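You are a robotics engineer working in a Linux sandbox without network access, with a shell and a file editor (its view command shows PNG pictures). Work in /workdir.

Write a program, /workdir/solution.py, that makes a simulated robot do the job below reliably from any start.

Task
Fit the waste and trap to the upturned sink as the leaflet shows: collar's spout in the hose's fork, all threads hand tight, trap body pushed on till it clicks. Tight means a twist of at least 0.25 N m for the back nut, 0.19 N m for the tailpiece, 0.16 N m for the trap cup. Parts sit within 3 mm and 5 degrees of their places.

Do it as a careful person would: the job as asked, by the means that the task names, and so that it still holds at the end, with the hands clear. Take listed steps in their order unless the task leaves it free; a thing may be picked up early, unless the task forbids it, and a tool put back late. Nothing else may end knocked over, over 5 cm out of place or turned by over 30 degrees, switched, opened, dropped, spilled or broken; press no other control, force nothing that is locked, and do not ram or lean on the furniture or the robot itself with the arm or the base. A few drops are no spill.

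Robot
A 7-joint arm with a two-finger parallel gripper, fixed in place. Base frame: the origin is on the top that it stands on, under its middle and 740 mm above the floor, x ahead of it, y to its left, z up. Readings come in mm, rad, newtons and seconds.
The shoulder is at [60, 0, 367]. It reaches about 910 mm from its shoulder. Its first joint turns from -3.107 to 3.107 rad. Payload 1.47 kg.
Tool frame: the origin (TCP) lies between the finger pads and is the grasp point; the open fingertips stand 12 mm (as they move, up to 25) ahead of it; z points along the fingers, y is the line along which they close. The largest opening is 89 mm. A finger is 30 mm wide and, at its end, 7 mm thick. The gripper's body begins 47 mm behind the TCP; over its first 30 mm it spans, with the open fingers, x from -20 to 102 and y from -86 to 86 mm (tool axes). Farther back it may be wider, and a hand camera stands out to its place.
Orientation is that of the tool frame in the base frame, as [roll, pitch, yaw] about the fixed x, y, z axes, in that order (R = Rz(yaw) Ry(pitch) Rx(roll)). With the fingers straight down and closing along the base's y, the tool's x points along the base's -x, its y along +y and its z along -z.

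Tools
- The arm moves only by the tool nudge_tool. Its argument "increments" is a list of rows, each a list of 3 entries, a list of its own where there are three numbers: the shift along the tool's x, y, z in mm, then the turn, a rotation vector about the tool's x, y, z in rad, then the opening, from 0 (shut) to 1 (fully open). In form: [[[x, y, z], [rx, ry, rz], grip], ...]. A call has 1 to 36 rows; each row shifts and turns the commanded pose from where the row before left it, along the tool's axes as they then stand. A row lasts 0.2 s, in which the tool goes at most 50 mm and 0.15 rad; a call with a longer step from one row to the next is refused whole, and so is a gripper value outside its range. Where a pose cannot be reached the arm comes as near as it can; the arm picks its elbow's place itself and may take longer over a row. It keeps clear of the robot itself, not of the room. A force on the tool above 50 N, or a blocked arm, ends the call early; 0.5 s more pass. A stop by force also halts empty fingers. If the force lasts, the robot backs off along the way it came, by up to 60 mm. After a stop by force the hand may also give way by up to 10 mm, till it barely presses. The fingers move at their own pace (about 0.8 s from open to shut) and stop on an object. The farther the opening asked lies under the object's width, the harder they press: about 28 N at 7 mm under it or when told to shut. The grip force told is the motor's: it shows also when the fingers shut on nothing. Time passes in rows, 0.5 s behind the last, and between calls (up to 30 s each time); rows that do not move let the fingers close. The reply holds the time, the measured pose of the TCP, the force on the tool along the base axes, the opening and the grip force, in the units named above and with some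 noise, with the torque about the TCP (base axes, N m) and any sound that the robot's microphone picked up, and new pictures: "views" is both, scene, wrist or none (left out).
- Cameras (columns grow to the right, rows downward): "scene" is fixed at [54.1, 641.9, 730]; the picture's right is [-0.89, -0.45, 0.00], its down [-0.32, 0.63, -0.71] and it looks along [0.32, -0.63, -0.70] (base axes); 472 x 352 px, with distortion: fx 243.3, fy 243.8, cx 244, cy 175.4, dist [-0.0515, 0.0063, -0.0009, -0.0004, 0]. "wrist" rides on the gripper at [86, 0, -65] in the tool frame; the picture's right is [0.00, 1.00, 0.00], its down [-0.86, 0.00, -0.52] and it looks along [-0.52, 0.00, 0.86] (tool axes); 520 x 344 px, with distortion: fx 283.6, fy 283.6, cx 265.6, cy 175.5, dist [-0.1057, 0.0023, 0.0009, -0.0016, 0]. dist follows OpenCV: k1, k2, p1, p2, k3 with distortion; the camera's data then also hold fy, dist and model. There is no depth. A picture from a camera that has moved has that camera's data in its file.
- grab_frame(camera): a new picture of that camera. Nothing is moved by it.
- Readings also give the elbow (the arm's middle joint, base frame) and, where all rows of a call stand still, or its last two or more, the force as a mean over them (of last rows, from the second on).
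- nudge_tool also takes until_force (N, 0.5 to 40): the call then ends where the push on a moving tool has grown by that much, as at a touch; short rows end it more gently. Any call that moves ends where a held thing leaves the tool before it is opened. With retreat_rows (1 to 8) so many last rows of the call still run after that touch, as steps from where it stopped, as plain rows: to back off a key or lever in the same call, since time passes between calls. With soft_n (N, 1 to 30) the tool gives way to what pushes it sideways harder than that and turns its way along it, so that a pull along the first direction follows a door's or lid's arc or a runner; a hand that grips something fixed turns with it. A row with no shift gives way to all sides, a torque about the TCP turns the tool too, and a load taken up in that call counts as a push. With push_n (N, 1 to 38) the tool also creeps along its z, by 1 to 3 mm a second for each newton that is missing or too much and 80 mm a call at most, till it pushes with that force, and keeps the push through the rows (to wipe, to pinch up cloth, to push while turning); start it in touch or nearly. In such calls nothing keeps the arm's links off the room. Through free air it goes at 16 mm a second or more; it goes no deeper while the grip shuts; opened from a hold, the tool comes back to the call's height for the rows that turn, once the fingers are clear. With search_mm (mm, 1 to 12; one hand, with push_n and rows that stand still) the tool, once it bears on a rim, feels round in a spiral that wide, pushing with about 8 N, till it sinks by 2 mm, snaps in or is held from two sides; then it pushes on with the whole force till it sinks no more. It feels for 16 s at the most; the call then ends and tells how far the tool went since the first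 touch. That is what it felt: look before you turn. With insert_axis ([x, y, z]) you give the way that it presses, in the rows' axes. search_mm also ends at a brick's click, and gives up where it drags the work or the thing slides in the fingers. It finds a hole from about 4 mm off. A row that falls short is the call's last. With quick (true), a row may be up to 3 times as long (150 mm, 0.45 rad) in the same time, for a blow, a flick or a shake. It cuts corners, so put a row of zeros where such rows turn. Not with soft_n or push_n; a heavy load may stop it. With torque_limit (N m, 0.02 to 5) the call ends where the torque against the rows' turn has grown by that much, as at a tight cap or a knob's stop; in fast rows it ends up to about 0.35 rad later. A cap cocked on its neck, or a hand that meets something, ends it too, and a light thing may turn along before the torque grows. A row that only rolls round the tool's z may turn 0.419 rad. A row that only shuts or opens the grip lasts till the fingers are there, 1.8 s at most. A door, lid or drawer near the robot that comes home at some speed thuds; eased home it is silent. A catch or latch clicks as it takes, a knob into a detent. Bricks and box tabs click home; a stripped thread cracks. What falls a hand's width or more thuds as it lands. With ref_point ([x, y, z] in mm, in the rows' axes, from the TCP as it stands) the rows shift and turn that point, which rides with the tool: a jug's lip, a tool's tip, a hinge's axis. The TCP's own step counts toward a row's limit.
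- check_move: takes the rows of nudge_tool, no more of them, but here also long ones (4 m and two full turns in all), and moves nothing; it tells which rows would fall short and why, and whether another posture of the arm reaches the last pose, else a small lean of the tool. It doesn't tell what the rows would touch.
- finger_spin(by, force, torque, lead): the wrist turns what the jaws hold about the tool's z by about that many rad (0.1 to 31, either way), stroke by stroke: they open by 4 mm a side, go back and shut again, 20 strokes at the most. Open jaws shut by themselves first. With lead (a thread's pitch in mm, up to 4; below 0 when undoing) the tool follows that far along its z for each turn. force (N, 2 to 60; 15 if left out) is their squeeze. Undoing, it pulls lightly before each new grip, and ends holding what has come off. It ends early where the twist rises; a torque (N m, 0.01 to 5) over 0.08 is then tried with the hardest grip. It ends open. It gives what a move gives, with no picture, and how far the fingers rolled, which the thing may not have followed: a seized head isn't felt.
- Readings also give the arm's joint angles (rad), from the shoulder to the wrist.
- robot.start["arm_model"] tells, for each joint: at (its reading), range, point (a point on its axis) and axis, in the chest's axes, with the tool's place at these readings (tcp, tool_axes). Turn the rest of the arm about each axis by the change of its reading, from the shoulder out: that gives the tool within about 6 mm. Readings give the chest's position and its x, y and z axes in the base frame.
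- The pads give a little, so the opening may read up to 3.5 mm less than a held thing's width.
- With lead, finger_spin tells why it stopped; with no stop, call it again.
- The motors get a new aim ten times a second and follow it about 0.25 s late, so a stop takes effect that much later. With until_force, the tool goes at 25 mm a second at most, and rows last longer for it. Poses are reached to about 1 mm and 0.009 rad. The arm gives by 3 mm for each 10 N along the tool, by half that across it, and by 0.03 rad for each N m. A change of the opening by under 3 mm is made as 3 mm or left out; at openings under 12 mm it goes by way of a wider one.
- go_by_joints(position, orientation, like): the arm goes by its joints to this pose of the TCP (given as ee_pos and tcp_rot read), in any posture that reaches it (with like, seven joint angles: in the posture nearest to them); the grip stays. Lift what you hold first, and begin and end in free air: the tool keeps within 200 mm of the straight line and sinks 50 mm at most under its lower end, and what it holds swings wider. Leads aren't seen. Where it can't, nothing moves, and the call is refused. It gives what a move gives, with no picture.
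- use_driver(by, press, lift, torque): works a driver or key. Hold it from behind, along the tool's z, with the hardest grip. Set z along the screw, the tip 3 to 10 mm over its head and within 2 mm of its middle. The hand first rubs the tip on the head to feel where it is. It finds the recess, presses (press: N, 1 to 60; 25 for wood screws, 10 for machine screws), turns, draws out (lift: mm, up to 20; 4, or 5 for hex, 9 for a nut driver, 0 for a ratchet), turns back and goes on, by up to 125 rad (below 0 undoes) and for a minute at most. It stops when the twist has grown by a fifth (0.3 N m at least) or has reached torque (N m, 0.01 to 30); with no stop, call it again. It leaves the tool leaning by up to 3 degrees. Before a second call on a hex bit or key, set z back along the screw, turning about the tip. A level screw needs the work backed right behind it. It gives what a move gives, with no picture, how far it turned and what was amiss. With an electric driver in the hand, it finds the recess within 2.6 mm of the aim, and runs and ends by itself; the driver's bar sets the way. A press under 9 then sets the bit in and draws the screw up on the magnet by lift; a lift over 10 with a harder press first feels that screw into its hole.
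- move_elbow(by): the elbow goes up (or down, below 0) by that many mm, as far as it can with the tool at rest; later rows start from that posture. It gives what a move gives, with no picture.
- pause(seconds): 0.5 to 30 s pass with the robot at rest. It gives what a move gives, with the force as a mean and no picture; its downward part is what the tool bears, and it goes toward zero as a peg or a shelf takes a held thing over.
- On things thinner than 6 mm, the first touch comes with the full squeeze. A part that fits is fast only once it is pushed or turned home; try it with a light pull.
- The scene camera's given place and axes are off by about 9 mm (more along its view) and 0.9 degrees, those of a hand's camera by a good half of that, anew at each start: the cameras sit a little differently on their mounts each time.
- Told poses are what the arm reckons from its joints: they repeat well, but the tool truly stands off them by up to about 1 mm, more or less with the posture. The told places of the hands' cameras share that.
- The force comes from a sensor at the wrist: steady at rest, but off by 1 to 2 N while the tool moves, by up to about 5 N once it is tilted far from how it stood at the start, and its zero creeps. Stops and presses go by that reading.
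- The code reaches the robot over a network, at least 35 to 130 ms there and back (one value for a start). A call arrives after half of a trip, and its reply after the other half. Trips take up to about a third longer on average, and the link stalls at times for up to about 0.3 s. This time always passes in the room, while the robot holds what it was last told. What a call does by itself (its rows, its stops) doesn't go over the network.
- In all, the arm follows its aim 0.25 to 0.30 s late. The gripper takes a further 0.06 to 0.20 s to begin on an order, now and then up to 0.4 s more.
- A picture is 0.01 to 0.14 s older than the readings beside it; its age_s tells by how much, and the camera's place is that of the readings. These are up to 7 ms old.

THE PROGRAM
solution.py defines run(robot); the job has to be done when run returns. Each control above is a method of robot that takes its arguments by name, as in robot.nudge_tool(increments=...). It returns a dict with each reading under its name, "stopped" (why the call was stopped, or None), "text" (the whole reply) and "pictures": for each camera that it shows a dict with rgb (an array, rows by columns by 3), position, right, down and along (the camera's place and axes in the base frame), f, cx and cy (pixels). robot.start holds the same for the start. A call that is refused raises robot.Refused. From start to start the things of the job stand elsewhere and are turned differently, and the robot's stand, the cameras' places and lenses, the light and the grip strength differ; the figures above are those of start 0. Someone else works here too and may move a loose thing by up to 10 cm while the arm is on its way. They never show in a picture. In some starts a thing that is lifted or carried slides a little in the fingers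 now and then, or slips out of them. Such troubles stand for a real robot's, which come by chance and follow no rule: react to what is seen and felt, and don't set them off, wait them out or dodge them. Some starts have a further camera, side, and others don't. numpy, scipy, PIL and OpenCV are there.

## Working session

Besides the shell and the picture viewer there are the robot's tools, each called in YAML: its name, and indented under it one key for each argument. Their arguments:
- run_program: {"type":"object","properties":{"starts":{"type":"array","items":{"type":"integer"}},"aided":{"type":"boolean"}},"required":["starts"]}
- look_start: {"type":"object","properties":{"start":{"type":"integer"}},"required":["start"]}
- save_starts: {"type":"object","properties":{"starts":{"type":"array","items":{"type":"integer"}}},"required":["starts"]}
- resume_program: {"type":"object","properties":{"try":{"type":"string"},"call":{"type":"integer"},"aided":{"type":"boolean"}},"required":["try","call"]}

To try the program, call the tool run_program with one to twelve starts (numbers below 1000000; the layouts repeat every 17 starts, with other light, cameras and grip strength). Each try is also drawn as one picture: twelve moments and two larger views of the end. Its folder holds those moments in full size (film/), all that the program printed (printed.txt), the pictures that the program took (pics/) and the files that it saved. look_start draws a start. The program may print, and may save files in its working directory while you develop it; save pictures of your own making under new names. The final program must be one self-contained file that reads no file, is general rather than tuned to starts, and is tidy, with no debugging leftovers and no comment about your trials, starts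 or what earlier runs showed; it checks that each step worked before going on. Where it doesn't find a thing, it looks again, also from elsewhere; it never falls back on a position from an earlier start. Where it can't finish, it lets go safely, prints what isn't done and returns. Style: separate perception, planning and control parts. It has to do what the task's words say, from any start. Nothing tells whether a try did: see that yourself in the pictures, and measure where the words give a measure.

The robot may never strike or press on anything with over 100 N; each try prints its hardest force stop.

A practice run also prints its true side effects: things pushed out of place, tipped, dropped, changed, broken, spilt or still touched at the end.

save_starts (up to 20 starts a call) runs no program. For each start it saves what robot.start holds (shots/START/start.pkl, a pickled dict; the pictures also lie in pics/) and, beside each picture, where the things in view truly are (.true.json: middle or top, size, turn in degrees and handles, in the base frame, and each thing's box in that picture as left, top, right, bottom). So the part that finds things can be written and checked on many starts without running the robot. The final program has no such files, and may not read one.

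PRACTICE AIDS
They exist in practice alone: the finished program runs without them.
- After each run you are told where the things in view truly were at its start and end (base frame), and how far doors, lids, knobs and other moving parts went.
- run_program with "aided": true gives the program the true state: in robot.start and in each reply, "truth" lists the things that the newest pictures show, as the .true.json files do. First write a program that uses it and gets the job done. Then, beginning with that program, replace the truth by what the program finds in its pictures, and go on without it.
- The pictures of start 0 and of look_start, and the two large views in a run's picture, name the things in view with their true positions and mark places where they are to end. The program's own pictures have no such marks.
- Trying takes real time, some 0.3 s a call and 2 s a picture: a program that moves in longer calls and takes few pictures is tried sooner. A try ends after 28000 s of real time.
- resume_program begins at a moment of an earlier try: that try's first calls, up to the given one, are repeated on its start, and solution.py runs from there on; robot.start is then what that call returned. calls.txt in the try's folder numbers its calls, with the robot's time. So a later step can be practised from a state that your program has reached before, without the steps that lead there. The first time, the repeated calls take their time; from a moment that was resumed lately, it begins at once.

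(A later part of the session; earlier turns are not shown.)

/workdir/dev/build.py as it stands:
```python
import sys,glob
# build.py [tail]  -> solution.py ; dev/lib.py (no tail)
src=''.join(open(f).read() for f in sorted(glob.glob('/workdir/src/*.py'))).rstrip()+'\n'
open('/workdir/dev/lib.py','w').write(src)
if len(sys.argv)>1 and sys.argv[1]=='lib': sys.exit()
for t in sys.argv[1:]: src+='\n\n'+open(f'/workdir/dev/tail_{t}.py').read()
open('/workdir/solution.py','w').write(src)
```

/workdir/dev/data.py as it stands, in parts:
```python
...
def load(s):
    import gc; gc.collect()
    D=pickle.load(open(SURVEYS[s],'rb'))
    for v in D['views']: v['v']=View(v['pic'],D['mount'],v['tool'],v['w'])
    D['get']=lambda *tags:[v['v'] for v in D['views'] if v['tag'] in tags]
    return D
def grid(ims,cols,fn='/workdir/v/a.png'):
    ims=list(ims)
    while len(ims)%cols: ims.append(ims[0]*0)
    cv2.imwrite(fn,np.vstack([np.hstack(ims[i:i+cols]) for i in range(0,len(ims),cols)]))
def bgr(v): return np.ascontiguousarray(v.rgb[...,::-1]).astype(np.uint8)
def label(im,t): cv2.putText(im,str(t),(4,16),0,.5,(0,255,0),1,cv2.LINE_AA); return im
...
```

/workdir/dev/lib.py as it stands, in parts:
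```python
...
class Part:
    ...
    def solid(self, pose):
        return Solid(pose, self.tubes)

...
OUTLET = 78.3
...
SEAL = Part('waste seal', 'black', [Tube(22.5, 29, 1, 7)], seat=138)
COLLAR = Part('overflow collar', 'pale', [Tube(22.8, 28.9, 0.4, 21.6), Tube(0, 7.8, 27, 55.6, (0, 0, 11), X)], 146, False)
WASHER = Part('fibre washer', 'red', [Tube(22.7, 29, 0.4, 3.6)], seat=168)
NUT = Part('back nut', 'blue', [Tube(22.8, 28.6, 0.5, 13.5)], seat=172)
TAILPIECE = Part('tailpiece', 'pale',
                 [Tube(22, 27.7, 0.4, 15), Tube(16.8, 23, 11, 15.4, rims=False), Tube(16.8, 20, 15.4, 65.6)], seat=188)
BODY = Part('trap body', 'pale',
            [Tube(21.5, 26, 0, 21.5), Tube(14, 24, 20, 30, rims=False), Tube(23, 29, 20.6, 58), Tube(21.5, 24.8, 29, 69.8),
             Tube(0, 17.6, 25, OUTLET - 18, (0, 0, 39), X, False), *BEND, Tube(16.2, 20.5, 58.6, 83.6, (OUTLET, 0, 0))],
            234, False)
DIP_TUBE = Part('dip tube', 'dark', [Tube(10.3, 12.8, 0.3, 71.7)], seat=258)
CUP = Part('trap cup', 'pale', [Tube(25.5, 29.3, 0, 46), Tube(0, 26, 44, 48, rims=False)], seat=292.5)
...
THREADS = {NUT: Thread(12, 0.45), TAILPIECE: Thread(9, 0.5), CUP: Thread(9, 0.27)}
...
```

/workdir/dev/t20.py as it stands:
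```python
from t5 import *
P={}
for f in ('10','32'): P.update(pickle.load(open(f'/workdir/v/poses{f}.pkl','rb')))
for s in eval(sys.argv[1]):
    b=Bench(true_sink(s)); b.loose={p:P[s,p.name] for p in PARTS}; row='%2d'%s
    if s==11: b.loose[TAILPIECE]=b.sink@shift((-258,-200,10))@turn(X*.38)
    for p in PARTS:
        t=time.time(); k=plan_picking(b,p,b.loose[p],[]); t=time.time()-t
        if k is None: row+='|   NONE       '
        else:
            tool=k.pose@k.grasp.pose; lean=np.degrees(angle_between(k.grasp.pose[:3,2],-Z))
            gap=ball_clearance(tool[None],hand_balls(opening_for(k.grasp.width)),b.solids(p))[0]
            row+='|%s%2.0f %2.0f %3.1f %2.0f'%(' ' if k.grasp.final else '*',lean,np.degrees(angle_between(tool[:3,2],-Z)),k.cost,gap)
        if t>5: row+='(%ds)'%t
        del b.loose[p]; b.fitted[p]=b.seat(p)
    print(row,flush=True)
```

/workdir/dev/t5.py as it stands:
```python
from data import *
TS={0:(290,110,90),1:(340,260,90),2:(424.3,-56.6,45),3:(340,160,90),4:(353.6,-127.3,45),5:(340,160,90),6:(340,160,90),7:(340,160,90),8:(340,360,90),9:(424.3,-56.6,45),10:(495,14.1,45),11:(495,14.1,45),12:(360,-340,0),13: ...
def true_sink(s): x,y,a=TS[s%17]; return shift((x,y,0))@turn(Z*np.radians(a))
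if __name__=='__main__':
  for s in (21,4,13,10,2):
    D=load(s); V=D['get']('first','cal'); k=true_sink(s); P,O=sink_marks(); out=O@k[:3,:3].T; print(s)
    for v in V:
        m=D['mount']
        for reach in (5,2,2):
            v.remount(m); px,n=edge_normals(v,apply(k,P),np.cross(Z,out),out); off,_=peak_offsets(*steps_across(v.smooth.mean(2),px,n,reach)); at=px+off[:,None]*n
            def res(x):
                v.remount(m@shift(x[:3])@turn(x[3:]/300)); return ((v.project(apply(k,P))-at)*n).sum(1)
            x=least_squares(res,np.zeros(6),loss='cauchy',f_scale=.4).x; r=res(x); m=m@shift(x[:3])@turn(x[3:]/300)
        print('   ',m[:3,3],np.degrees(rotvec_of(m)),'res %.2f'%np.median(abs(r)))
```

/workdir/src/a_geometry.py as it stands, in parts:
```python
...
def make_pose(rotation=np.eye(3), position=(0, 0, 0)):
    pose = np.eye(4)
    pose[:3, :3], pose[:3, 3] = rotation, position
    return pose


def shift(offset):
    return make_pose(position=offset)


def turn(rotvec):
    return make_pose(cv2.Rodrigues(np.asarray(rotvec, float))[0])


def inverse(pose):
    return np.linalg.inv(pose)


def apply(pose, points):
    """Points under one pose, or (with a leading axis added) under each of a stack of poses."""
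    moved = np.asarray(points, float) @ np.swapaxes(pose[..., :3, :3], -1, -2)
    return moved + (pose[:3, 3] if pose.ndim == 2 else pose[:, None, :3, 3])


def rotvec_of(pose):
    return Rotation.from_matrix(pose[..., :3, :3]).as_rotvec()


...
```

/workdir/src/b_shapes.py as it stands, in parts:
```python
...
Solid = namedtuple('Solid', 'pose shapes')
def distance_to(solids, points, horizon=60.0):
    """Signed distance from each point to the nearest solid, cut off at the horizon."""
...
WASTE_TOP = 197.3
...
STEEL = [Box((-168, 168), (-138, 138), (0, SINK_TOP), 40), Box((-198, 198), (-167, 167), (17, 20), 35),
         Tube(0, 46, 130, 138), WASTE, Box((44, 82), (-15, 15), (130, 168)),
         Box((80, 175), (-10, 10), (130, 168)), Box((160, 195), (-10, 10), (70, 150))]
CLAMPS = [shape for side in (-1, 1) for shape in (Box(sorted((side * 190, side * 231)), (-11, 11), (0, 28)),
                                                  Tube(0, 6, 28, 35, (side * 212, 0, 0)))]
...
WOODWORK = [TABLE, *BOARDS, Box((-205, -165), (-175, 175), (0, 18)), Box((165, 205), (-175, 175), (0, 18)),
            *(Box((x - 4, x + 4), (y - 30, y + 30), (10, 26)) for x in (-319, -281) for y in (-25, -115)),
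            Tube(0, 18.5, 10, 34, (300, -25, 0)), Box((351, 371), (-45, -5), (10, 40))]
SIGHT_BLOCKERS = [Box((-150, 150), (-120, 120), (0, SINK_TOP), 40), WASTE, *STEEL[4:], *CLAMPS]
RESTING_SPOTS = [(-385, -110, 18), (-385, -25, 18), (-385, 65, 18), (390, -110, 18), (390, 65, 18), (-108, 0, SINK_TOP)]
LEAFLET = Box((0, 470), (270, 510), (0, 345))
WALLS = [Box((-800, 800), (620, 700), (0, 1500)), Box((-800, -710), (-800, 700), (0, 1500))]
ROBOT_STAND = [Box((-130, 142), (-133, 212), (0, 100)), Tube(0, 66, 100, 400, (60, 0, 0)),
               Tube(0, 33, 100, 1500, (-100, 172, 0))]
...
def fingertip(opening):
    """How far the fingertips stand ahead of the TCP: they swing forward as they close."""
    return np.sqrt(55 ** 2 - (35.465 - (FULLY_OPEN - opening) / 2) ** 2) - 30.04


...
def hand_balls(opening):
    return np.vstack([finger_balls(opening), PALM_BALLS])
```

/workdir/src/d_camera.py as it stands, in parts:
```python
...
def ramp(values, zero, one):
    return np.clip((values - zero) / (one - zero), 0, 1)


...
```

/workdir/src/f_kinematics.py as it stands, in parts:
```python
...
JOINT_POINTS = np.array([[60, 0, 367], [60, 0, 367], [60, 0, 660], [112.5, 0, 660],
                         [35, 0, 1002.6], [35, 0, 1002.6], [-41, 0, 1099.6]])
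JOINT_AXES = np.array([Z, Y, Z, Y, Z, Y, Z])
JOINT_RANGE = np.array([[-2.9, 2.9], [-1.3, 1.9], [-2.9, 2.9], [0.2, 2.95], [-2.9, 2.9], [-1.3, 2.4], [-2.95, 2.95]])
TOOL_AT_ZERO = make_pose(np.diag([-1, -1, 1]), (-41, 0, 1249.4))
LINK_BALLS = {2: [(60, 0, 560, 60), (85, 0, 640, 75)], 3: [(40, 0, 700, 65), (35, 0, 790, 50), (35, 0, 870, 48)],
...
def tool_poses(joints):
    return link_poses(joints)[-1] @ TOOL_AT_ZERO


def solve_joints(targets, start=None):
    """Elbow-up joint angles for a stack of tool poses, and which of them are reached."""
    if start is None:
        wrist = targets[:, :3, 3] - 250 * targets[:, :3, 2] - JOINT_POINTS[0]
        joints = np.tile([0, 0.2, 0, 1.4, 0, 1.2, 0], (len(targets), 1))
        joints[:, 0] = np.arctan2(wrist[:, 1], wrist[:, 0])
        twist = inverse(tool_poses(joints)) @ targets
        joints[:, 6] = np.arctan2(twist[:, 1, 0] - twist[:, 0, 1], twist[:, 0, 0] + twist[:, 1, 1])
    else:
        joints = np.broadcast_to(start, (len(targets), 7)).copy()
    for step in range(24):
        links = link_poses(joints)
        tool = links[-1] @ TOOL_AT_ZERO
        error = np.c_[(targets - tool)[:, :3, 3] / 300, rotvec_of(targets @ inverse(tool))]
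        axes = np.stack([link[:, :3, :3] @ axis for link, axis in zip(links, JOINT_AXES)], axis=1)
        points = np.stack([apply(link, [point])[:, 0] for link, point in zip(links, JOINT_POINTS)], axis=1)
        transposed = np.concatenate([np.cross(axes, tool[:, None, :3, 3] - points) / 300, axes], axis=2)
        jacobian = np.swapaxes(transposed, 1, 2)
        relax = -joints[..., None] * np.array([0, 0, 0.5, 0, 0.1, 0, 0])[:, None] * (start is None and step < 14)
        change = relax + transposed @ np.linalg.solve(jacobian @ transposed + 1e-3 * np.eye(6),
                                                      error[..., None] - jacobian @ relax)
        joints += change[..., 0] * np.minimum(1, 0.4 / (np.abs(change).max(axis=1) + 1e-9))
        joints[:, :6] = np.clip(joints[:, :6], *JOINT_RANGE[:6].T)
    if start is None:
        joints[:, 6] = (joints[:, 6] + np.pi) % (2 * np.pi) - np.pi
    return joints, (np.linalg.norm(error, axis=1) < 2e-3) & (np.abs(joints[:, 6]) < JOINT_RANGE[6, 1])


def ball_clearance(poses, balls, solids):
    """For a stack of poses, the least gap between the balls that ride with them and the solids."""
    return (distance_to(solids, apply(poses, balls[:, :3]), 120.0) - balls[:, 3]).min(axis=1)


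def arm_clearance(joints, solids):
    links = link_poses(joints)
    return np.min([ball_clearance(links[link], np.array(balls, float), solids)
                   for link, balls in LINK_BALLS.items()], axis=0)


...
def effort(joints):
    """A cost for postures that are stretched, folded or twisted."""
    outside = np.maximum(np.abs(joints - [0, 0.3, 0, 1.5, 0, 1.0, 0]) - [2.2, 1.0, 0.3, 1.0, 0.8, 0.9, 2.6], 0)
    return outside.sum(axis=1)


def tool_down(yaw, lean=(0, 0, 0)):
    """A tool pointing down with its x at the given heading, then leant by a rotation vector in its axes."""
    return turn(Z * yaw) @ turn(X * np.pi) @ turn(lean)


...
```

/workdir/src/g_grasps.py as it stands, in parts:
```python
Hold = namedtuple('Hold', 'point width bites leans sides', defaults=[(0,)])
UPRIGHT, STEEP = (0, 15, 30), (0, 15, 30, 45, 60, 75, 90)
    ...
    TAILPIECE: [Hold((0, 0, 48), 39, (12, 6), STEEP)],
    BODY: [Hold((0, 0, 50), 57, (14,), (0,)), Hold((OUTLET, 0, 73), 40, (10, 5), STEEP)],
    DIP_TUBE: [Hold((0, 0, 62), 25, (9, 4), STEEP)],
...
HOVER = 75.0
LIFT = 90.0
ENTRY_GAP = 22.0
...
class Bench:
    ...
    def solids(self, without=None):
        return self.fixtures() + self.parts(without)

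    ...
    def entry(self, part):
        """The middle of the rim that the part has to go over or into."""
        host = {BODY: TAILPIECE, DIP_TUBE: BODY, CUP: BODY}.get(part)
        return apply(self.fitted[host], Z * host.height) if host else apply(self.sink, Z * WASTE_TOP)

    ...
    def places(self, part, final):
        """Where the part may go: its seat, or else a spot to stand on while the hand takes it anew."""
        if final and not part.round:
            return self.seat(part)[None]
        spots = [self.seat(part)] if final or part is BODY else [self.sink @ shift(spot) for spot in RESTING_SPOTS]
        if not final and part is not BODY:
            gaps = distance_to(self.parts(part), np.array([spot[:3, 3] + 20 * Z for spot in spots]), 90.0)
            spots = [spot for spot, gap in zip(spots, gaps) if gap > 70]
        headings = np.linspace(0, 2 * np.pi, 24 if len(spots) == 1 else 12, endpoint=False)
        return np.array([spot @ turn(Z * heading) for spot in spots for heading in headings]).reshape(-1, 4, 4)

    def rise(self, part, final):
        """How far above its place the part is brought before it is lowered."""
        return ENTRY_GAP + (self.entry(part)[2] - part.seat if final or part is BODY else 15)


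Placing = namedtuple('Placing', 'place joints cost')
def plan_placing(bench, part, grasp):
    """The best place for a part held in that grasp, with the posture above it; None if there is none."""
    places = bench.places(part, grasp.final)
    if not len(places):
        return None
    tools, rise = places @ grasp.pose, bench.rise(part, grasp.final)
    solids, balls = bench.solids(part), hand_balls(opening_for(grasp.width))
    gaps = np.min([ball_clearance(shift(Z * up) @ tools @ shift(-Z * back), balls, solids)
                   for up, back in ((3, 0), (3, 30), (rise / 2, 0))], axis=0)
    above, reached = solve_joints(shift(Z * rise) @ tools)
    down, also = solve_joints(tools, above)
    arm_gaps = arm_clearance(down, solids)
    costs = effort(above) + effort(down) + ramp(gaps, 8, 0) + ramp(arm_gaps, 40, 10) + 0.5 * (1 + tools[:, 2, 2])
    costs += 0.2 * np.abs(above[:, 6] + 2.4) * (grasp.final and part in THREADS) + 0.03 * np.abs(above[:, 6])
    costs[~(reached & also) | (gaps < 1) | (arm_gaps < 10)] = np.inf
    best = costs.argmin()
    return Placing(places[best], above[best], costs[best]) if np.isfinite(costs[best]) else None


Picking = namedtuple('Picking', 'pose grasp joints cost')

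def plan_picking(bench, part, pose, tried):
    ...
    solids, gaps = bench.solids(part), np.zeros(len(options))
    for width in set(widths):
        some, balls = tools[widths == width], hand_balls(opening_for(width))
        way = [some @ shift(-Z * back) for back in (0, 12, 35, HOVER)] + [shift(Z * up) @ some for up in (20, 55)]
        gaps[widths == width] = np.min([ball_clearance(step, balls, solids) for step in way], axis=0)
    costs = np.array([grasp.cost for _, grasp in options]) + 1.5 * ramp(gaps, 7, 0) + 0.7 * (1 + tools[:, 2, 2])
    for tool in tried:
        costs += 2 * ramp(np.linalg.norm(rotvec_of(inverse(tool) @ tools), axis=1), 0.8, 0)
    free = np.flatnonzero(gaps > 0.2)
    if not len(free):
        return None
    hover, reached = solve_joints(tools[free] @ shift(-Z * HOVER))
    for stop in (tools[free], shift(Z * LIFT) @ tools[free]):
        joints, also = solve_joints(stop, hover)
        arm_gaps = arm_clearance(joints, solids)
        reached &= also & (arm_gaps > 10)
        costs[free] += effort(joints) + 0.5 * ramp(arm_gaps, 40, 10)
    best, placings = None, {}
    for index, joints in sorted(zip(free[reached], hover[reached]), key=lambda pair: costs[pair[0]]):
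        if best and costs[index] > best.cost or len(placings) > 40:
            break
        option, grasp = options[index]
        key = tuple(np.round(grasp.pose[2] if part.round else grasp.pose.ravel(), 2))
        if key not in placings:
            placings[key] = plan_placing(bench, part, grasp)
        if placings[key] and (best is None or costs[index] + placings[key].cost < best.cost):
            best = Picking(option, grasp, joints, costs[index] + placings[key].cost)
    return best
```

```bash
cd /workdir && python3 - <<'E'
f='src/f_kinematics.py'; s=open(f).read()
s=s.replace("[0.2, 2.95], [-2.9, 2.9], [-1.3, 2.4]","[0.2, 3.02], [-2.9, 2.9], [-1.3, 2.6]")
s=s.replace('''def solve_joints(targets, start=None):
    """Elbow-up joint angles for a stack of tool poses, and which of them are reached."""
    if start is None:
        wrist = targets[:, :3, 3] - 250 * targets[:, :3, 2] - JOINT_POINTS[0]
        joints = np.tile([0, 0.2, 0, 1.4, 0, 1.2, 0], (len(targets), 1))
        joints[:, 0] = np.arctan2(wrist[:, 1], wrist[:, 0])
''','''def solve_joints(targets, start=None, swivel=0.0):
    """Joint angles for a stack of tool poses, and which of them are reached.

    They lie near the given start, or else have the elbow up and the third joint near the swivel.
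    """
    if start is None:
        wrist = targets[:, :3, 3] - 250 * targets[:, :3, 2] - JOINT_POINTS[0]
        joints = np.tile([0, 0.2, 0, 1.4, 0, 1.2, 0], (len(targets), 1))
        joints[:, 0], joints[:, 2] = np.arctan2(wrist[:, 1], wrist[:, 0]) - 0.7 * swivel, swivel
''')
s=s.replace('''        relax = -joints[..., None] * np.array([0, 0, 0.5, 0, 0.1, 0, 0])[:, None] * (start is None and step < 14)
''','''        relax = np.zeros((len(joints), 7, 1))
        if start is None and step < 14:
            relax[:, 2, 0] = 0.6 * (swivel - joints[:, 2])
''')
s=s.replace('''def ball_clearance(''','''def solve_route(stops):
    """Postures for routes of tool poses (stops by routes), each route with several swivels of the elbow.

    Returns the postures (stops by solutions) that reach all stops, and each solution's route.
    """
    routes = np.repeat(np.arange(len(stops[0])), len(SWIVELS))
    first, reached = solve_joints(stops[0][routes], swivel=np.tile(SWIVELS, len(stops[0])))
    postures, routes = [first[reached]], routes[reached]
    for stop in stops[1:]:
        if len(routes):
            joints, reached = solve_joints(stop[routes], postures[0])
            postures, routes = [posture[reached] for posture in postures + [joints]], routes[reached]
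    return np.array(postures), routes


def ball_clearance(''')
s=s.replace("TOOL_AT_ZERO =","SWIVELS = (0.0, -0.7, 0.7, -1.3, 1.3)\nTOOL_AT_ZERO =",1)
s=s.replace('''    outside = np.maximum(np.abs(joints - [0, 0.3, 0, 1.5, 0, 1.0, 0]) - [2.2, 1.0, 0.3, 1.0, 0.8, 0.9, 2.6], 0)
    return outside.sum(axis=1)
''','''    outside = np.maximum(np.abs(joints - [0, 0.3, 0, 1.65, 0, 1.0, 0]) - [2.2, 1.0, 0.1, 1.05, 0.8, 0.9, 2.6], 0)
    return outside @ [1, 1, 0.3, 2, 0.5, 1, 1]


def strain(postures, solids):
    """A cost for postures (stops by solutions), infinite where the arm comes too near to the solids."""
    gaps = np.min([arm_clearance(joints, solids) for joints in postures], axis=0)
    return np.where(gaps > 8, effort(postures).mean(axis=0) + ramp(gaps, 40, 8), np.inf)
''')
open(f,'w').write(s)

f='src/g_grasps.py'; s=open(f).read()
s=s.replace("Hold((OUTLET, 0, 73), 40, (10, 5), STEEP)]","Hold((OUTLET, 0, 75), 40, (10, 5), STEEP), Hold((0, 0, 75), 48.5, (10, 5), STEEP[3:])]")
old=s[s.index("    above, reached = solve_joints(shift(Z * rise)"):s.index("Picking = namedtuple")]
new='''    free = np.flatnonzero(gaps > 1)
    if not len(free):
        return None
    postures, routes = solve_route([shift(Z * rise) @ tools[free], tools[free]])
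    if not len(routes):
        return None
    chosen, roll = free[routes], postures[0, :, 6]
    costs = strain(postures, solids) + ramp(gaps[chosen], 8, 0) + 0.5 * (1 + tools[chosen, 2, 2])
    costs += 0.2 * np.abs(roll + 2.4) if grasp.final and part in THREADS else 0.03 * np.abs(roll)
    best = costs.argmin()
    return Placing(places[chosen[best]], postures[0, best], costs[best]) if np.isfinite(costs[best]) else None


'''
s=s.replace(old,new)
old=s[s.index("    free = np.flatnonzero(gaps > 0.2)"):s.index("        option, grasp = options[index]")]
new='''    wrists = apply(tools, [-250 * Z])[:, 0] - JOINT_POINTS[0]
    free = np.flatnonzero((gaps > 0.2) & (np.linalg.norm(wrists, axis=1) < 730))
    free = free[np.argsort(costs[free])[:250]]
    if not len(free):
        return None
    postures, routes = solve_route([tools[free] @ shift(-Z * HOVER), tools[free], shift(Z * LIFT) @ tools[free]])
    if not len(routes):
        return None
    costs = costs[free[routes]] + strain(postures, solids)
    best, placings = Picking(None, None, None, np.inf), {}
    for solution in np.argsort(costs):
        if costs[solution] >= best.cost or len(placings) > 30:
            break
'''
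s=s.replace(old,new)
s=s.replace("option, grasp = options[index]","option, grasp = options[free[routes[solution]]]")
old=s[s.index("        if placings[key] and (best is None"):]
new='''        if placings[key] and costs[solution] + placings[key].cost < best.cost:
            best = Picking(option, grasp, postures[0, solution], costs[solution] + placings[key].cost)
    return best if best.grasp else None


'''
s=s.replace(old,new)
s=s.replace('''        if final and not part.round:
            return self.seat(part)[None]
        spots = [self.seat(part)] if final''','''        if final and not part.round:
            return self.seat(part)[None]
        seat = shift(Z * (WASTE_TOP - SEAL.seat) * (part is SEAL)) @ self.seat(part)
        spots = [seat] if final''')
s=s.replace('''        return ENTRY_GAP + (self.entry(part)[2] - part.seat if final or part is BODY else 15)''','''        if part is SEAL or not (final or part is BODY):
            return ENTRY_GAP + 10
        return ENTRY_GAP + self.entry(part)[2] - part.seat''')
open(f,'w').write(s)
E
python3 dev/build.py lib; cd dev; export OMP_NUM_THREADS=1; time (python3 t20.py "range(9)" > /tmp/a.txt &  python3 t20.py "range(9,17)" > /tmp/b.txt; wait); cat /tmp/a.txt /tmp/b.txt
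```

```text
 0|  0  1 0.9  7|  0  1 0.6  6|  0  3 0.5  7|  0  2 1.8  6|  0  1 0.5 37|*15 33 4.3 11|  0  1 0.1 53|  0  1 0.1 21
 1|  0 11 0.8  7|  0  0 0.2  6|  0  2 0.0  8|*15 18 5.5  5|  0  0 0.0 19|  0  0 0.0 28|  0  1 0.0 48|  0  1 0.0 20
 2|  0  2 0.7  6|  0  0 0.1  7|  0  2 0.0  7|  0  2 1.3  7|  0  1 0.3 37|*45 49 4.9 10|  0  1 0.0 13|*15  3 4.3 20
 3|  0 10 0.8  6|  0  0 0.1  7|  0 13 0.9  3|  0  3 0.8  6|  0 22 0.1 38|*60 31 4.9 11|  0  0 0.0 34|  0  0 0.0 20
 4|  0 11 1.4  3|  0  1 0.4  6|  0  2 0.1  8|  0  3 0.9  5|  0  1 0.0 37|*90 25 5.5 24| 45 22 1.4  9|  0  0 0.2 13
 5|  0  0 0.7  8|  0  1 0.2  7|  0 13 0.8  3|  0  3 0.8  6|  0  0 0.0 38|*75 16 5.1 14|  0  1 0.0  9|  0  2 0.0 18
 6|  0 11 1.1  4|  0 14 0.1  9|  0  3 0.1  8|  0  3 0.7  4|*45 26 4.8 17|*75 18 5.1 13| 15 15 0.2  9|  0  1 0.0 20
 7|  0  1 0.8  6|  0  0 0.4  6|  0  1 0.1  8|  0  2 1.1  5|  0 26 0.1 34|  0  0 0.0 34| 90  5 2.8  7|  0  1 0.0 20
 8|  0 11 2.2  3|  0  1 1.3  2|  0  1 0.0  7|  0  3 1.5  6|  0  0 1.2 37|*60 37 5.0  9| 30 30 0.7 37|  0 18 0.8 18
 9|  0  0 0.6  7|  0  0 0.4  5|  0  3 0.2  6|  0  2 0.3  6|  0  0 0.0 30|  0  0 0.0 26|  0  0 0.2 10|  0  2 0.0 19
10|  0  1 0.6  7|  0  0 0.1  7|  0  2 1.0  3|  0  3 1.3  6|*30 30 4.4 33|   NONE       |  0  1 0.0 22|*30 31 4.4 16
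11|  0  0 0.7  7|  0  1 0.4  5|  0 18 0.6  4|  0  3 1.2  4|  0 22 0.1 39|  0  1 0.0 14| 15 15 0.2 50|  0  2 0.0  8
12|  0  1 0.6  6|  0  1 0.2  6|  0  1 0.0  8|  0  3 0.8  5|  0  1 0.0 21|*90  8 6.5  6| 30 30 1.1 20|*30 30 4.4 16
13|  0  0 2.1  2|  0  1 0.5  5|  0  1 0.0  8|  0  3 0.6  4|*90 12 6.1  5|*75 26 5.3  6| 15 15 0.2  7|  0  1 0.0 12
14|  0 12 1.6  3|  0  1 0.3  6|  0 11 2.2  2|*15 17 5.8  5|*45 45 4.8 22|*90  6 5.5 13|  0  1 0.0 15|*15 14 5.8  3
15|  0  2 0.6  7|  0  0 0.3  6|  0 11 1.6  0|*30  4 6.1  9|  0  1 0.1 38|*90 24 5.5  7| 30 40 2.4  1|  0 19 2.0  1
16|  0  1 2.2  1|  0  2 0.6  5|  0 10 0.8  3|  0  3 0.1  7|  0  1 0.0 20|*75 14 5.1  8|  0  1 0.0 16|  0  1 0.0 20
real	0m41.620s
user	1m14.935s
sys	0m1.671s
```

```bash
cd /workdir/dev; python3 - <<'E'
from data import *
ims=[]
for s,tag in ((10,'trap body'),(14,'trap cup'),(15,'back nut'),(15,'trap cup')):
    D=load(s); ims+=[label(bgr(v),s) for v in D['get'](tag)]
    if s==10: ims.append(bgr(D['get']('survey1')[0]))
grid(ims,3)
E
```

```text
(no output)
```

View /workdir/v/a.png

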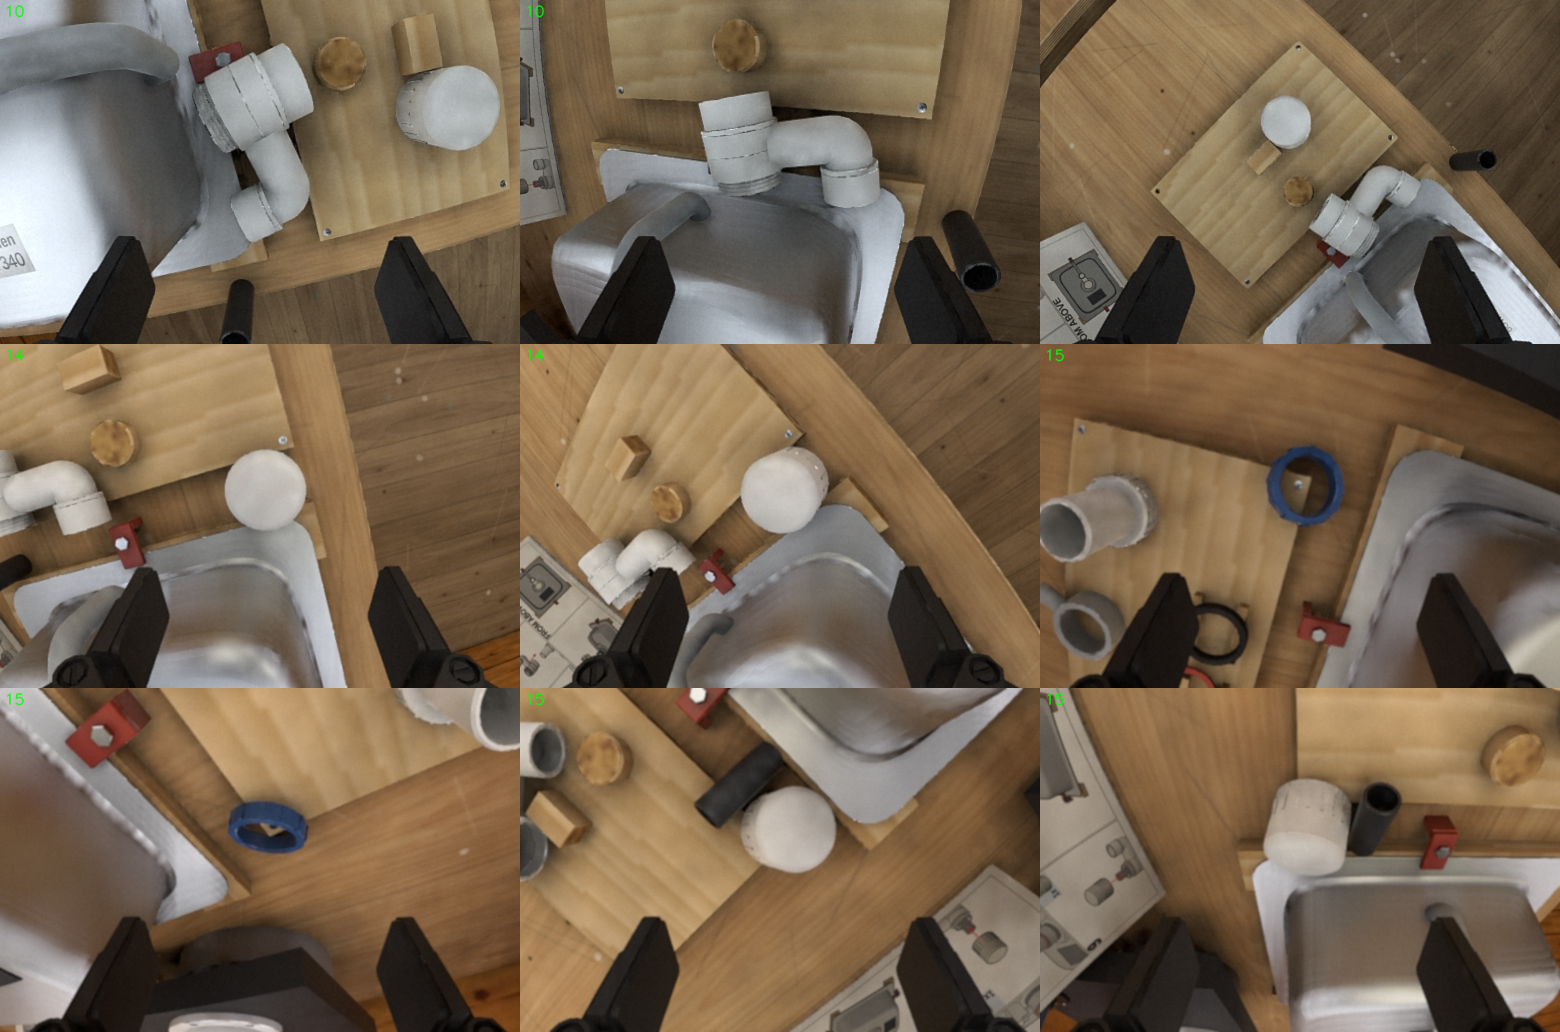

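```bash
cd /workdir && cat > src/g_grasps.py <<'E'
Hold = namedtuple('Hold', 'point width bites leans sides', defaults=[(0,)])
LEANS = (0, 15, 30, 45, 60, 75, 90, 105, 120)

# Where each part may be held: a point on an axis, the width there, how far the fingertips may reach
# past that point, how far the tool may lean off the axis (degrees), and how far beside the axis it stands.
# The seal is too soft for a grip across it, so it is pinched by its wall.
HOLDS = {
    SEAL: [Hold((0, 0, 4), 11.5, (2.5, 1), LEANS[:1], (-22.9, 22.9))],
    COLLAR: [Hold((0, 0, 11), 57, (7, 2), LEANS[:3])],
    WASHER: [Hold((0, 0, 2), 57, (3.5, 2, 1), LEANS[:2])],
    NUT: [Hold((0, 0, 7), 56.5, (4, 1), LEANS[:3])],
    TAILPIECE: [Hold((0, 0, 48), 39, (12, 6), LEANS[:8])],
    BODY: [Hold((0, 0, 50), 57, (14,), LEANS[:1]), Hold((OUTLET, 0, 75), 40, (10, 5), LEANS),
           Hold((0, 0, 75), 48.5, (10, 5), LEANS[3:])],
    DIP_TUBE: [Hold((0, 0, 62), 25, (9, 4), LEANS[:8])],
    CUP: [Hold((0, 0, 32), 57.5, (13, 6), LEANS[:8])],
}
REVERSIBLE = (SEAL, WASHER, NUT, DIP_TUBE)
HOVER, LIFT, ENTRY_GAP = 75.0, 90.0, 22.0

# pose: the tool in the part's frame; final: whether the part can be fitted in this grasp
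Grasp = namedtuple('Grasp', 'pose width final cost')
# pose: where the part goes; rise: how far above it the part is brought first
Place = namedtuple('Place', 'pose rise on_stack')


def opening_for(width):
    """The opening with which the fingers go around, and let go of, a thing of that width."""
    return max(width + 11, 27)


def hold_pose(hold, heading, lean=0.0, side=0.0, bite=None):
    ahead = (hold.bites[0] if bite is None else bite) - fingertip(hold.width)
    return shift(hold.point) @ tool_down(heading) @ shift(Y * side) @ turn(Y * lean) @ shift(Z * ahead)


@lru_cache(maxsize=None)
def grasps_on(part):
    """All grasps of the part in which the hand touches it with the pads alone."""
    grasps = []
    for hold in HOLDS[part]:
        leans = np.radians(sorted({sign * lean for lean in hold.leans for sign in (-1, 1)}))
        options = []
        for heading, lean, side, bite in product(np.radians(np.arange(0, 360, 15)), leans, hold.sides, hold.bites):
            final = (lean == 0 and hold is HOLDS[part][0]) or part is DIP_TUBE
            cost = 0.7 * hold.bites.index(bite) + 0.5 * abs(lean) + 4 * (not final)
            options.append(Grasp(hold_pose(hold, heading, lean, side, bite), hold.width, final, cost))
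        poses, balls = np.array([grasp.pose for grasp in options]), hand_balls(opening_for(hold.width))
        gaps = np.min([ball_clearance(poses @ shift(-Z * back), balls, [part.solid(np.eye(4))])
                       for back in (0, 15, 30)], axis=0)
        grasps += [grasp for grasp, gap in zip(options, gaps) if gap > 2.5]
    return grasps


def carried_balls(part, grasp):
    """Balls that cover the hand and the part in it."""
    return np.vstack([hand_balls(grasp.width), np.c_[apply(inverse(grasp.pose), part.inside[:40]), np.full(40, 4)]])


def headings(pose, count):
    return [shift(pose[:3, 3]) @ turn(Z * angle) @ make_pose(pose[:3, :3])
            for angle in np.linspace(0, 2 * np.pi, count, endpoint=False)]


class Bench:
    """What is known of the bench: where the sink, the loose parts and the fitted parts are."""

    def __init__(self, sink):
        self.sink, self.loose, self.fitted = sink, {}, {}
        self.posture = None

    def fixtures(self):
        return [Solid(self.sink, STEEL + CLAMPS + WOODWORK + WALLS + [LEAFLET]), Solid(np.eye(4), ROBOT_STAND)]

    def parts(self, without=None):
        return [part.solid(pose) for part, pose in {**self.loose, **self.fitted}.items() if part is not without]

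    def solids(self, without=None):
        return self.fixtures() + self.parts(without)

    def blockers(self, part):
        """What may hide the part from the camera."""
        return [Solid(self.sink, SIGHT_BLOCKERS), Solid(np.eye(4), ROBOT_STAND)] + self.parts(part)

    def entry(self, part):
        """The middle of the rim that the part has to go over or into."""
        host = {BODY: TAILPIECE, DIP_TUBE: BODY, CUP: BODY}.get(part)
        return apply(self.fitted[host], Z * host.height) if host else apply(self.sink, Z * WASTE_TOP)

    def seat(self, part):
        return make_pose(self.sink[:3, :3], (*self.entry(part)[:2], part.seat))

    def places(self, part, final):
        """Where the part may go: onto the stack, or else to a free spot where the hand can take it anew.

        The seal is let go at the top of the waste. The trap body can wait on the tailpiece, turned any way.
        """
        places = []
        if final or part is BODY:
            pose = make_pose(self.sink[:3, :3], self.entry(part)) if part is SEAL else self.seat(part)
            rise = self.entry(part)[2] + ENTRY_GAP - pose[2, 3]
            places += [Place(option, rise, True) for option in headings(pose, 1 if final and not part.round else 24)]
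        for spot in [] if final else apply(self.sink, RESTING_SPOTS):
            if distance_to(self.parts(part), spot + 20 * Z, 90.0) > 75:
                attitudes = [shift(spot)]
                if part is BODY:
                    attitudes = [shift(spot + 29 * Z) @ turn(X * side * np.pi / 2) for side in (-1, 1)]
                middle = shift(-part.centre * (part is BODY))
                places += [Place(option @ middle, 40, False) for pose in attitudes for option in headings(pose, 12)]
        return places


def plan_station(bench):
    """A posture above the waste from which the tool, pointing down, reaches the whole height of the stack."""
    stops = [(bench.sink @ shift(Z * height) @ tool_down(np.pi / 2))[None] for height in (300, 165, 430)]
    postures, _ = solve_route([np.vstack([stop, stop @ turn(Z * np.pi)]) for stop in stops])
    return postures[0, strain(postures, bench.fixtures()).argmin()] if postures.size else None


def plan_orbit(bench, point, rolls):
    """Postures like the station's with the tool pointing down at the point, and its last joint at each roll."""
    tool = tool_poses(bench.posture[None])
    tool[0, :3, 3] = point
    joints = solve_joints(tool, bench.posture)[0][0]
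    return [np.r_[joints[:6], roll] for roll in rolls]


Placing = namedtuple('Placing', 'place joints cost')


def plan_placing(bench, part, grasp):
    """The best place for a part held in that grasp, with the posture above it; None if there is none."""
    places = [place for place in bench.places(part, grasp.final) if (place.pose @ grasp.pose)[2, 2] < 0.3]
    if not places:
        return None
    tools = np.array([place.pose @ grasp.pose for place in places])
    above = np.array([shift(Z * place.rise) for place in places]) @ tools
    solids, balls = bench.solids(part), hand_balls(opening_for(grasp.width))
    way = [shift(3 * Z) @ tools, shift(3 * Z) @ tools @ shift(-30 * Z), tools @ shift(-HOVER * Z), (tools + above) / 2]
    gaps = np.min([ball_clearance(step, balls, solids) for step in way], axis=0)
    free = np.flatnonzero(gaps > 1)
    postures, routes = solve_route([above[free], tools[free], tools[free] @ shift(-HOVER * Z)])
    if not len(routes):
        return None
    chosen, joints = free[routes], postures[0]
    costs = strain(postures, solids) + ramp(gaps[chosen], 8, 0) + 0.5 * (1 + tools[chosen, 2, 2])
    costs += [4 * (part is BODY and not places[index].on_stack) for index in chosen]
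    costs += 0.2 * np.abs(joints[:, 6] + 2.4) if grasp.final and part in THREADS else 0.03 * np.abs(joints[:, 6])
    costs += grasp.final * ramp(np.abs(joints[:, 2] - bench.posture[2]), 0.3, 0.6)
    best = costs.argmin()
    return Placing(places[chosen[best]], joints[best], costs[best]) if np.isfinite(costs[best]) else None


Picking = namedtuple('Picking', 'pose grasp joints cost')


def plan_picking(bench, part, pose, tried):
    """The best grasp of a loose part, with the posture from which to go down to it; None if there is none.

    Tool poses like those already tried in vain come last.
    """
    flip = shift(part.centre) @ turn(X * np.pi) @ shift(-part.centre)
    options = [(option, grasp) for option in [pose] + [pose @ flip] * (part in REVERSIBLE)
               for grasp in grasps_on(part) if (option @ grasp.pose)[2, 2] < -0.15]
    if not options:
        return None
    tools = np.array([option @ grasp.pose for option, grasp in options])
    widths = np.array([grasp.width for _, grasp in options])
    solids, gaps = bench.solids(part), np.zeros(len(options))
    for width in set(widths):
        some, balls = tools[widths == width], hand_balls(opening_for(width))
        way = [some @ shift(-Z * back) for back in (0, 12, 35, HOVER)] + [shift(Z * up) @ some for up in (20, 55)]
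        gaps[widths == width] = np.min([ball_clearance(step, balls, solids) for step in way], axis=0)
    costs = np.array([grasp.cost for _, grasp in options]) + 1.5 * ramp(gaps, 7, 0) + 0.7 * (1 + tools[:, 2, 2])
    for tool in tried:
        costs += 2 * ramp(np.linalg.norm(rotvec_of(inverse(tool) @ tools), axis=1), 0.8, 0)
    wrists = apply(tools, [-250 * Z])[:, 0] - JOINT_POINTS[0]
    free = np.flatnonzero((gaps > 0.2) & (np.linalg.norm(wrists, axis=1) < 730))
    free = free[np.argsort(costs[free])[:250]]
    postures, routes = solve_route([tools[free] @ shift(-Z * HOVER), tools[free], shift(Z * LIFT) @ tools[free]])
    if not len(routes):
        return None
    costs = costs[free[routes]] + strain(postures, solids)
    best, placings = Picking(None, None, None, np.inf), {}
    for solution in np.argsort(costs):
        if costs[solution] >= best.cost or len(placings) > 20:
            break
        option, grasp = options[free[routes[solution]]]
        key = tuple(np.round(grasp.pose[2] if part.round else grasp.pose.ravel(), 2))
        if key not in placings:
            placings[key] = plan_placing(bench, part, grasp)
        if placings[key] and costs[solution] + placings[key].cost < best.cost:
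            best = Picking(option, grasp, postures[0, solution], costs[solution] + placings[key].cost)
    return best if best.grasp else None


E
python3 - <<'E'
f='/workdir/src/f_kinematics.py'; s=open(f).read()
old=s[s.index("    routes = np.repeat(np.arange(len(stops[0]))"):s.index("def ball_clearance")]
new='''    postures, routes = [], np.repeat(np.arange(len(stops[0])), len(SWIVELS))
    for stop in stops:
        if len(routes):
            joints, reached = solve_joints(stop[routes], postures[0] if postures else None, np.resize(SWIVELS, len(routes)))
            postures, routes = [posture[reached] for posture in postures + [joints]], routes[reached]
    return np.array(postures), routes


'''
s=s.replace(old,new)
s=s.replace("""    return np.where(gaps > 8, effort(postures).mean(axis=0)""","""    return np.where(gaps > 8, effort(postures).mean(axis=0)""")
open(f,'w').write(s)
E
python3 dev/build.py lib; cd dev; sed -i "s/b=Bench(true_sink(s)); b.loose/b=Bench(true_sink(s)); b.posture=plan_station(b); print(b.posture); b.loose/" t20.py; export OMP_NUM_THREADS=1; time (python3 t20.py "range(9)" > /tmp/a.txt &  python3 t20.py "range(9,17)" > /tmp/b.txt; wait); cat /tmp/a.txt /tmp/b.txt
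```

```text
[ 0.45 -0.77 -0.    2.75  0.    1.16  0.45]
 0|  0  1 0.9  7|  0  1 0.6  6|  0  3 0.4  7|  0  2 1.8  6|  0  1 0.4 37|*15 33 4.3 11|  0  1 0.1 53|  0  1 0.1 21
[ 0.75 -0.26 -0.    2.39  0.    1.01 -2.39]
 1|  0 11 0.8  7|  0  0 0.2  6|  0  2 0.0  8|*15 18 5.5  5|  0  0 0.0 19|  0  0 0.0 28|  0  1 0.0 48|  0  1 0.0 20
[-0.15 -0.31  0.    2.44  0.    1.01 -2.51]
 2|  0  2 0.7  6|  0  0 0.1  7|  0  2 0.0  7|  0  2 1.3  7|  0  1 0.3 37|*45 49 4.9 10|  0  1 0.0 13|*15  3 4.3 20
[ 0.52 -0.48  0.    2.58  0.    1.05  0.52]
 3|  0 10 0.8  6|  0  0 0.1  7|  0 13 0.9  3|  0  3 0.8  6|  0 22 0.1 38|*60 31 4.9 11|  0  0 0.0 34|  0  0 0.0 20
[ 0.36 -0.64 -0.68  2.56 -0.43  1.14 -2.39]
 4|  0 11 1.6  3|  0  1 0.5  6|  0  2 0.2  8|  0  3 1.1  5|  0  1 0.2 37|*90 25 5.5 24| 45 22 1.6  9|  0  0 0.2 13
[ 0.52 -0.48  0.    2.58  0.    1.05  0.52]
 5|  0  0 0.7  8|  0  1 0.1  7|  0 13 0.8  3|  0  3 0.8  6|  0  0 0.0 38|*75 16 5.1 14|  0  1 0.0  9|  0  2 0.0 18
[ 0.52 -0.48  0.    2.58  0.    1.05  0.52]
 6|  0 11 1.1  4|  0 14 0.1  9|  0  3 0.0  8|  0  3 0.7  4|*45 26 4.8 17|*75 18 5.1 13| 15 15 0.2  9|  0  1 0.0 20
[ 0.52 -0.48  0.    2.58  0.    1.05  0.52]
 7|  0  1 0.8  6|  0  0 0.3  6|  0  1 0.0  8|  0  2 1.1  5|  0 26 0.1 34|  0  0 0.0 34| 90  5 2.8  7|  0  1 0.0 20
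[ 0.91 -0.02 -0.    2.14  0.    1.02 -2.23]
 8|  0 11 2.2  3|  0  1 1.3  2|  0  1 0.0  7|  0  3 1.5  6|  0  0 1.2 37|*60 37 5.0  9| 30 30 0.7 37|  0 18 0.8 18
[-0.15 -0.31  0.    2.44  0.    1.01 -2.51]
 9|  0  0 0.6  7|  0  0 0.4  5|  0  3 0.2  6|  0  2 0.3  6|  0  0 0.0 30|  0  0 0.0 26|  0  0 0.2 10|  0  2 0.0 19
[ 0.03 -0.08 -0.    2.22  0.    1.01 -2.32]
10|  0  1 0.6  7|  0  0 0.1  7|  0  2 1.0  3|  0  3 1.3  6|*30 30 4.4 33|   NONE       |  0  1 0.0 22|*30 31 4.4 16
[ 0.03 -0.08 -0.    2.22  0.    1.01 -2.32]
11|  0  0 0.7  7|  0  1 0.4  5|  0 18 0.6  4|  0  3 1.2  4|  0 22 0.1 39|  0  1 0.0 14| 15 15 0.2 50|  0  2 0.0  8
[-0.85 -0.02 -0.    2.15  0.    1.02 -2.42]
12|  0  1 0.6  6|  0  1 0.2  6|  0  1 0.0  8|  0  3 0.8  5|  0  1 0.0 21|*90  8 6.5  6| 30 30 1.1 20|*30 30 4.4 16
[ 0.64 -0.38  0.    2.49  0.    1.02 -2.5 ]
13|  0  0 2.1  2|  0  1 0.5  5|  0  1 0.0  8|  0  3 0.6  4|*90 12 6.1  5|*75 26 5.3  6| 15 15 0.2  7|  0  1 0.0 12
[ 1.06  0.03  0.    2.09  0.    1.03 -2.08]
14|  0 12 1.6  3|  0  1 0.3  6|  0 11 2.2  2|*15 17 5.8  5|*45 45 4.8 22|*90  6 5.5 13|  0  1 0.0 15|*15 14 5.8  3
[ 0.37 -0.57 -0.    2.64  0.    1.07  0.37]
15|  0  2 0.6  7|  0  0 0.3  6|  0 11 1.6  0|*30  4 6.1  9|  0  1 0.0 38|*90 24 5.5  7| 30 40 2.4  1|  0 19 2.0  1
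[ 0.64 -0.38  0.    2.49  0.    1.02 -2.5 ]
16|  0  1 2.2  1|  0  2 0.6  5|  0 10 0.8  3|  0  3 0.1  7|  0  1 0.0 20|*75 14 5.1  8|  0  1 0.0 16|  0  1 0.0 20
real	0m55.179s
user	1m37.300s
sys	0m1.147s
```

```bash
cd /workdir && python3 - <<'E'
f='src/g_grasps.py'; s=open(f).read()
s=s.replace("Hold((0, 0, 75), 48.5, (10, 5), LEANS[3:])],","Hold((0, 0, 75), 48.5, (10, 5), LEANS[3:]), Hold((0, 0, 3), 51, (10, 5), LEANS[5:])],")
open(f,'w').write(s)
E
python3 dev/build.py lib; cd dev; export OMP_NUM_THREADS=1; time (python3 t20.py "[10,4,6,0]" > /tmp/a.txt &  python3 t20.py "[12,14,15,2]" > /tmp/b.txt; wait); cat /tmp/a.txt /tmp/b.txt | grep '|'
```

```text
10|  0  1 0.6  7|  0  0 0.1  7|  0  2 1.0  3|  0  3 1.3  6|*30 30 4.4 33|*90  4 8.8 17|  0  1 0.0 22|*30 31 4.4 16
 4|  0 11 1.6  3|  0  1 0.5  6|  0  2 0.2  8|  0  3 1.1  5|  0  1 0.2 37|*75 18 5.1 12| 45 22 1.6  9|  0  0 0.2 13
 6|  0 11 1.1  4|  0 14 0.1  9|  0  3 0.0  8|  0  3 0.7  4|*45 26 4.8 17|*75 18 5.1 13| 15 15 0.2  9|  0  1 0.0 20
 0|  0  1 0.9  7|  0  1 0.6  6|  0  3 0.4  7|  0  2 1.8  6|  0  1 0.4 37|*15 33 4.3 11|  0  1 0.1 53|  0  1 0.1 21
12|  0  1 0.6  6|  0  1 0.2  6|  0  1 0.0  8|  0  3 0.8  5|  0  1 0.0 21|*75 17 5.1 14(5s)| 30 30 1.1 20|*30 30 4.4 16
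14|  0 12 1.6  3|  0  1 0.3  6|  0 11 2.2  2|*15 17 5.8  5|*45 45 4.8 22|*75 18 5.2 14|  0  1 0.0 15|*15 14 5.8  3
15|  0  2 0.6  7|  0  0 0.3  6|  0 11 1.6  0|*30  4 6.1  9|  0  1 0.0 38|*75 18 5.1 15(5s)| 30 40 2.4  1|  0 19 2.0  1
 2|  0  2 0.7  6|  0  0 0.1  7|  0  2 0.0  7|  0  2 1.3  7|  0  1 0.3 37|*45 49 4.9 10|  0  1 0.0 13|*15  3 4.3 20
real	0m34.315s
user	1m5.838s
sys	0m0.759s
```

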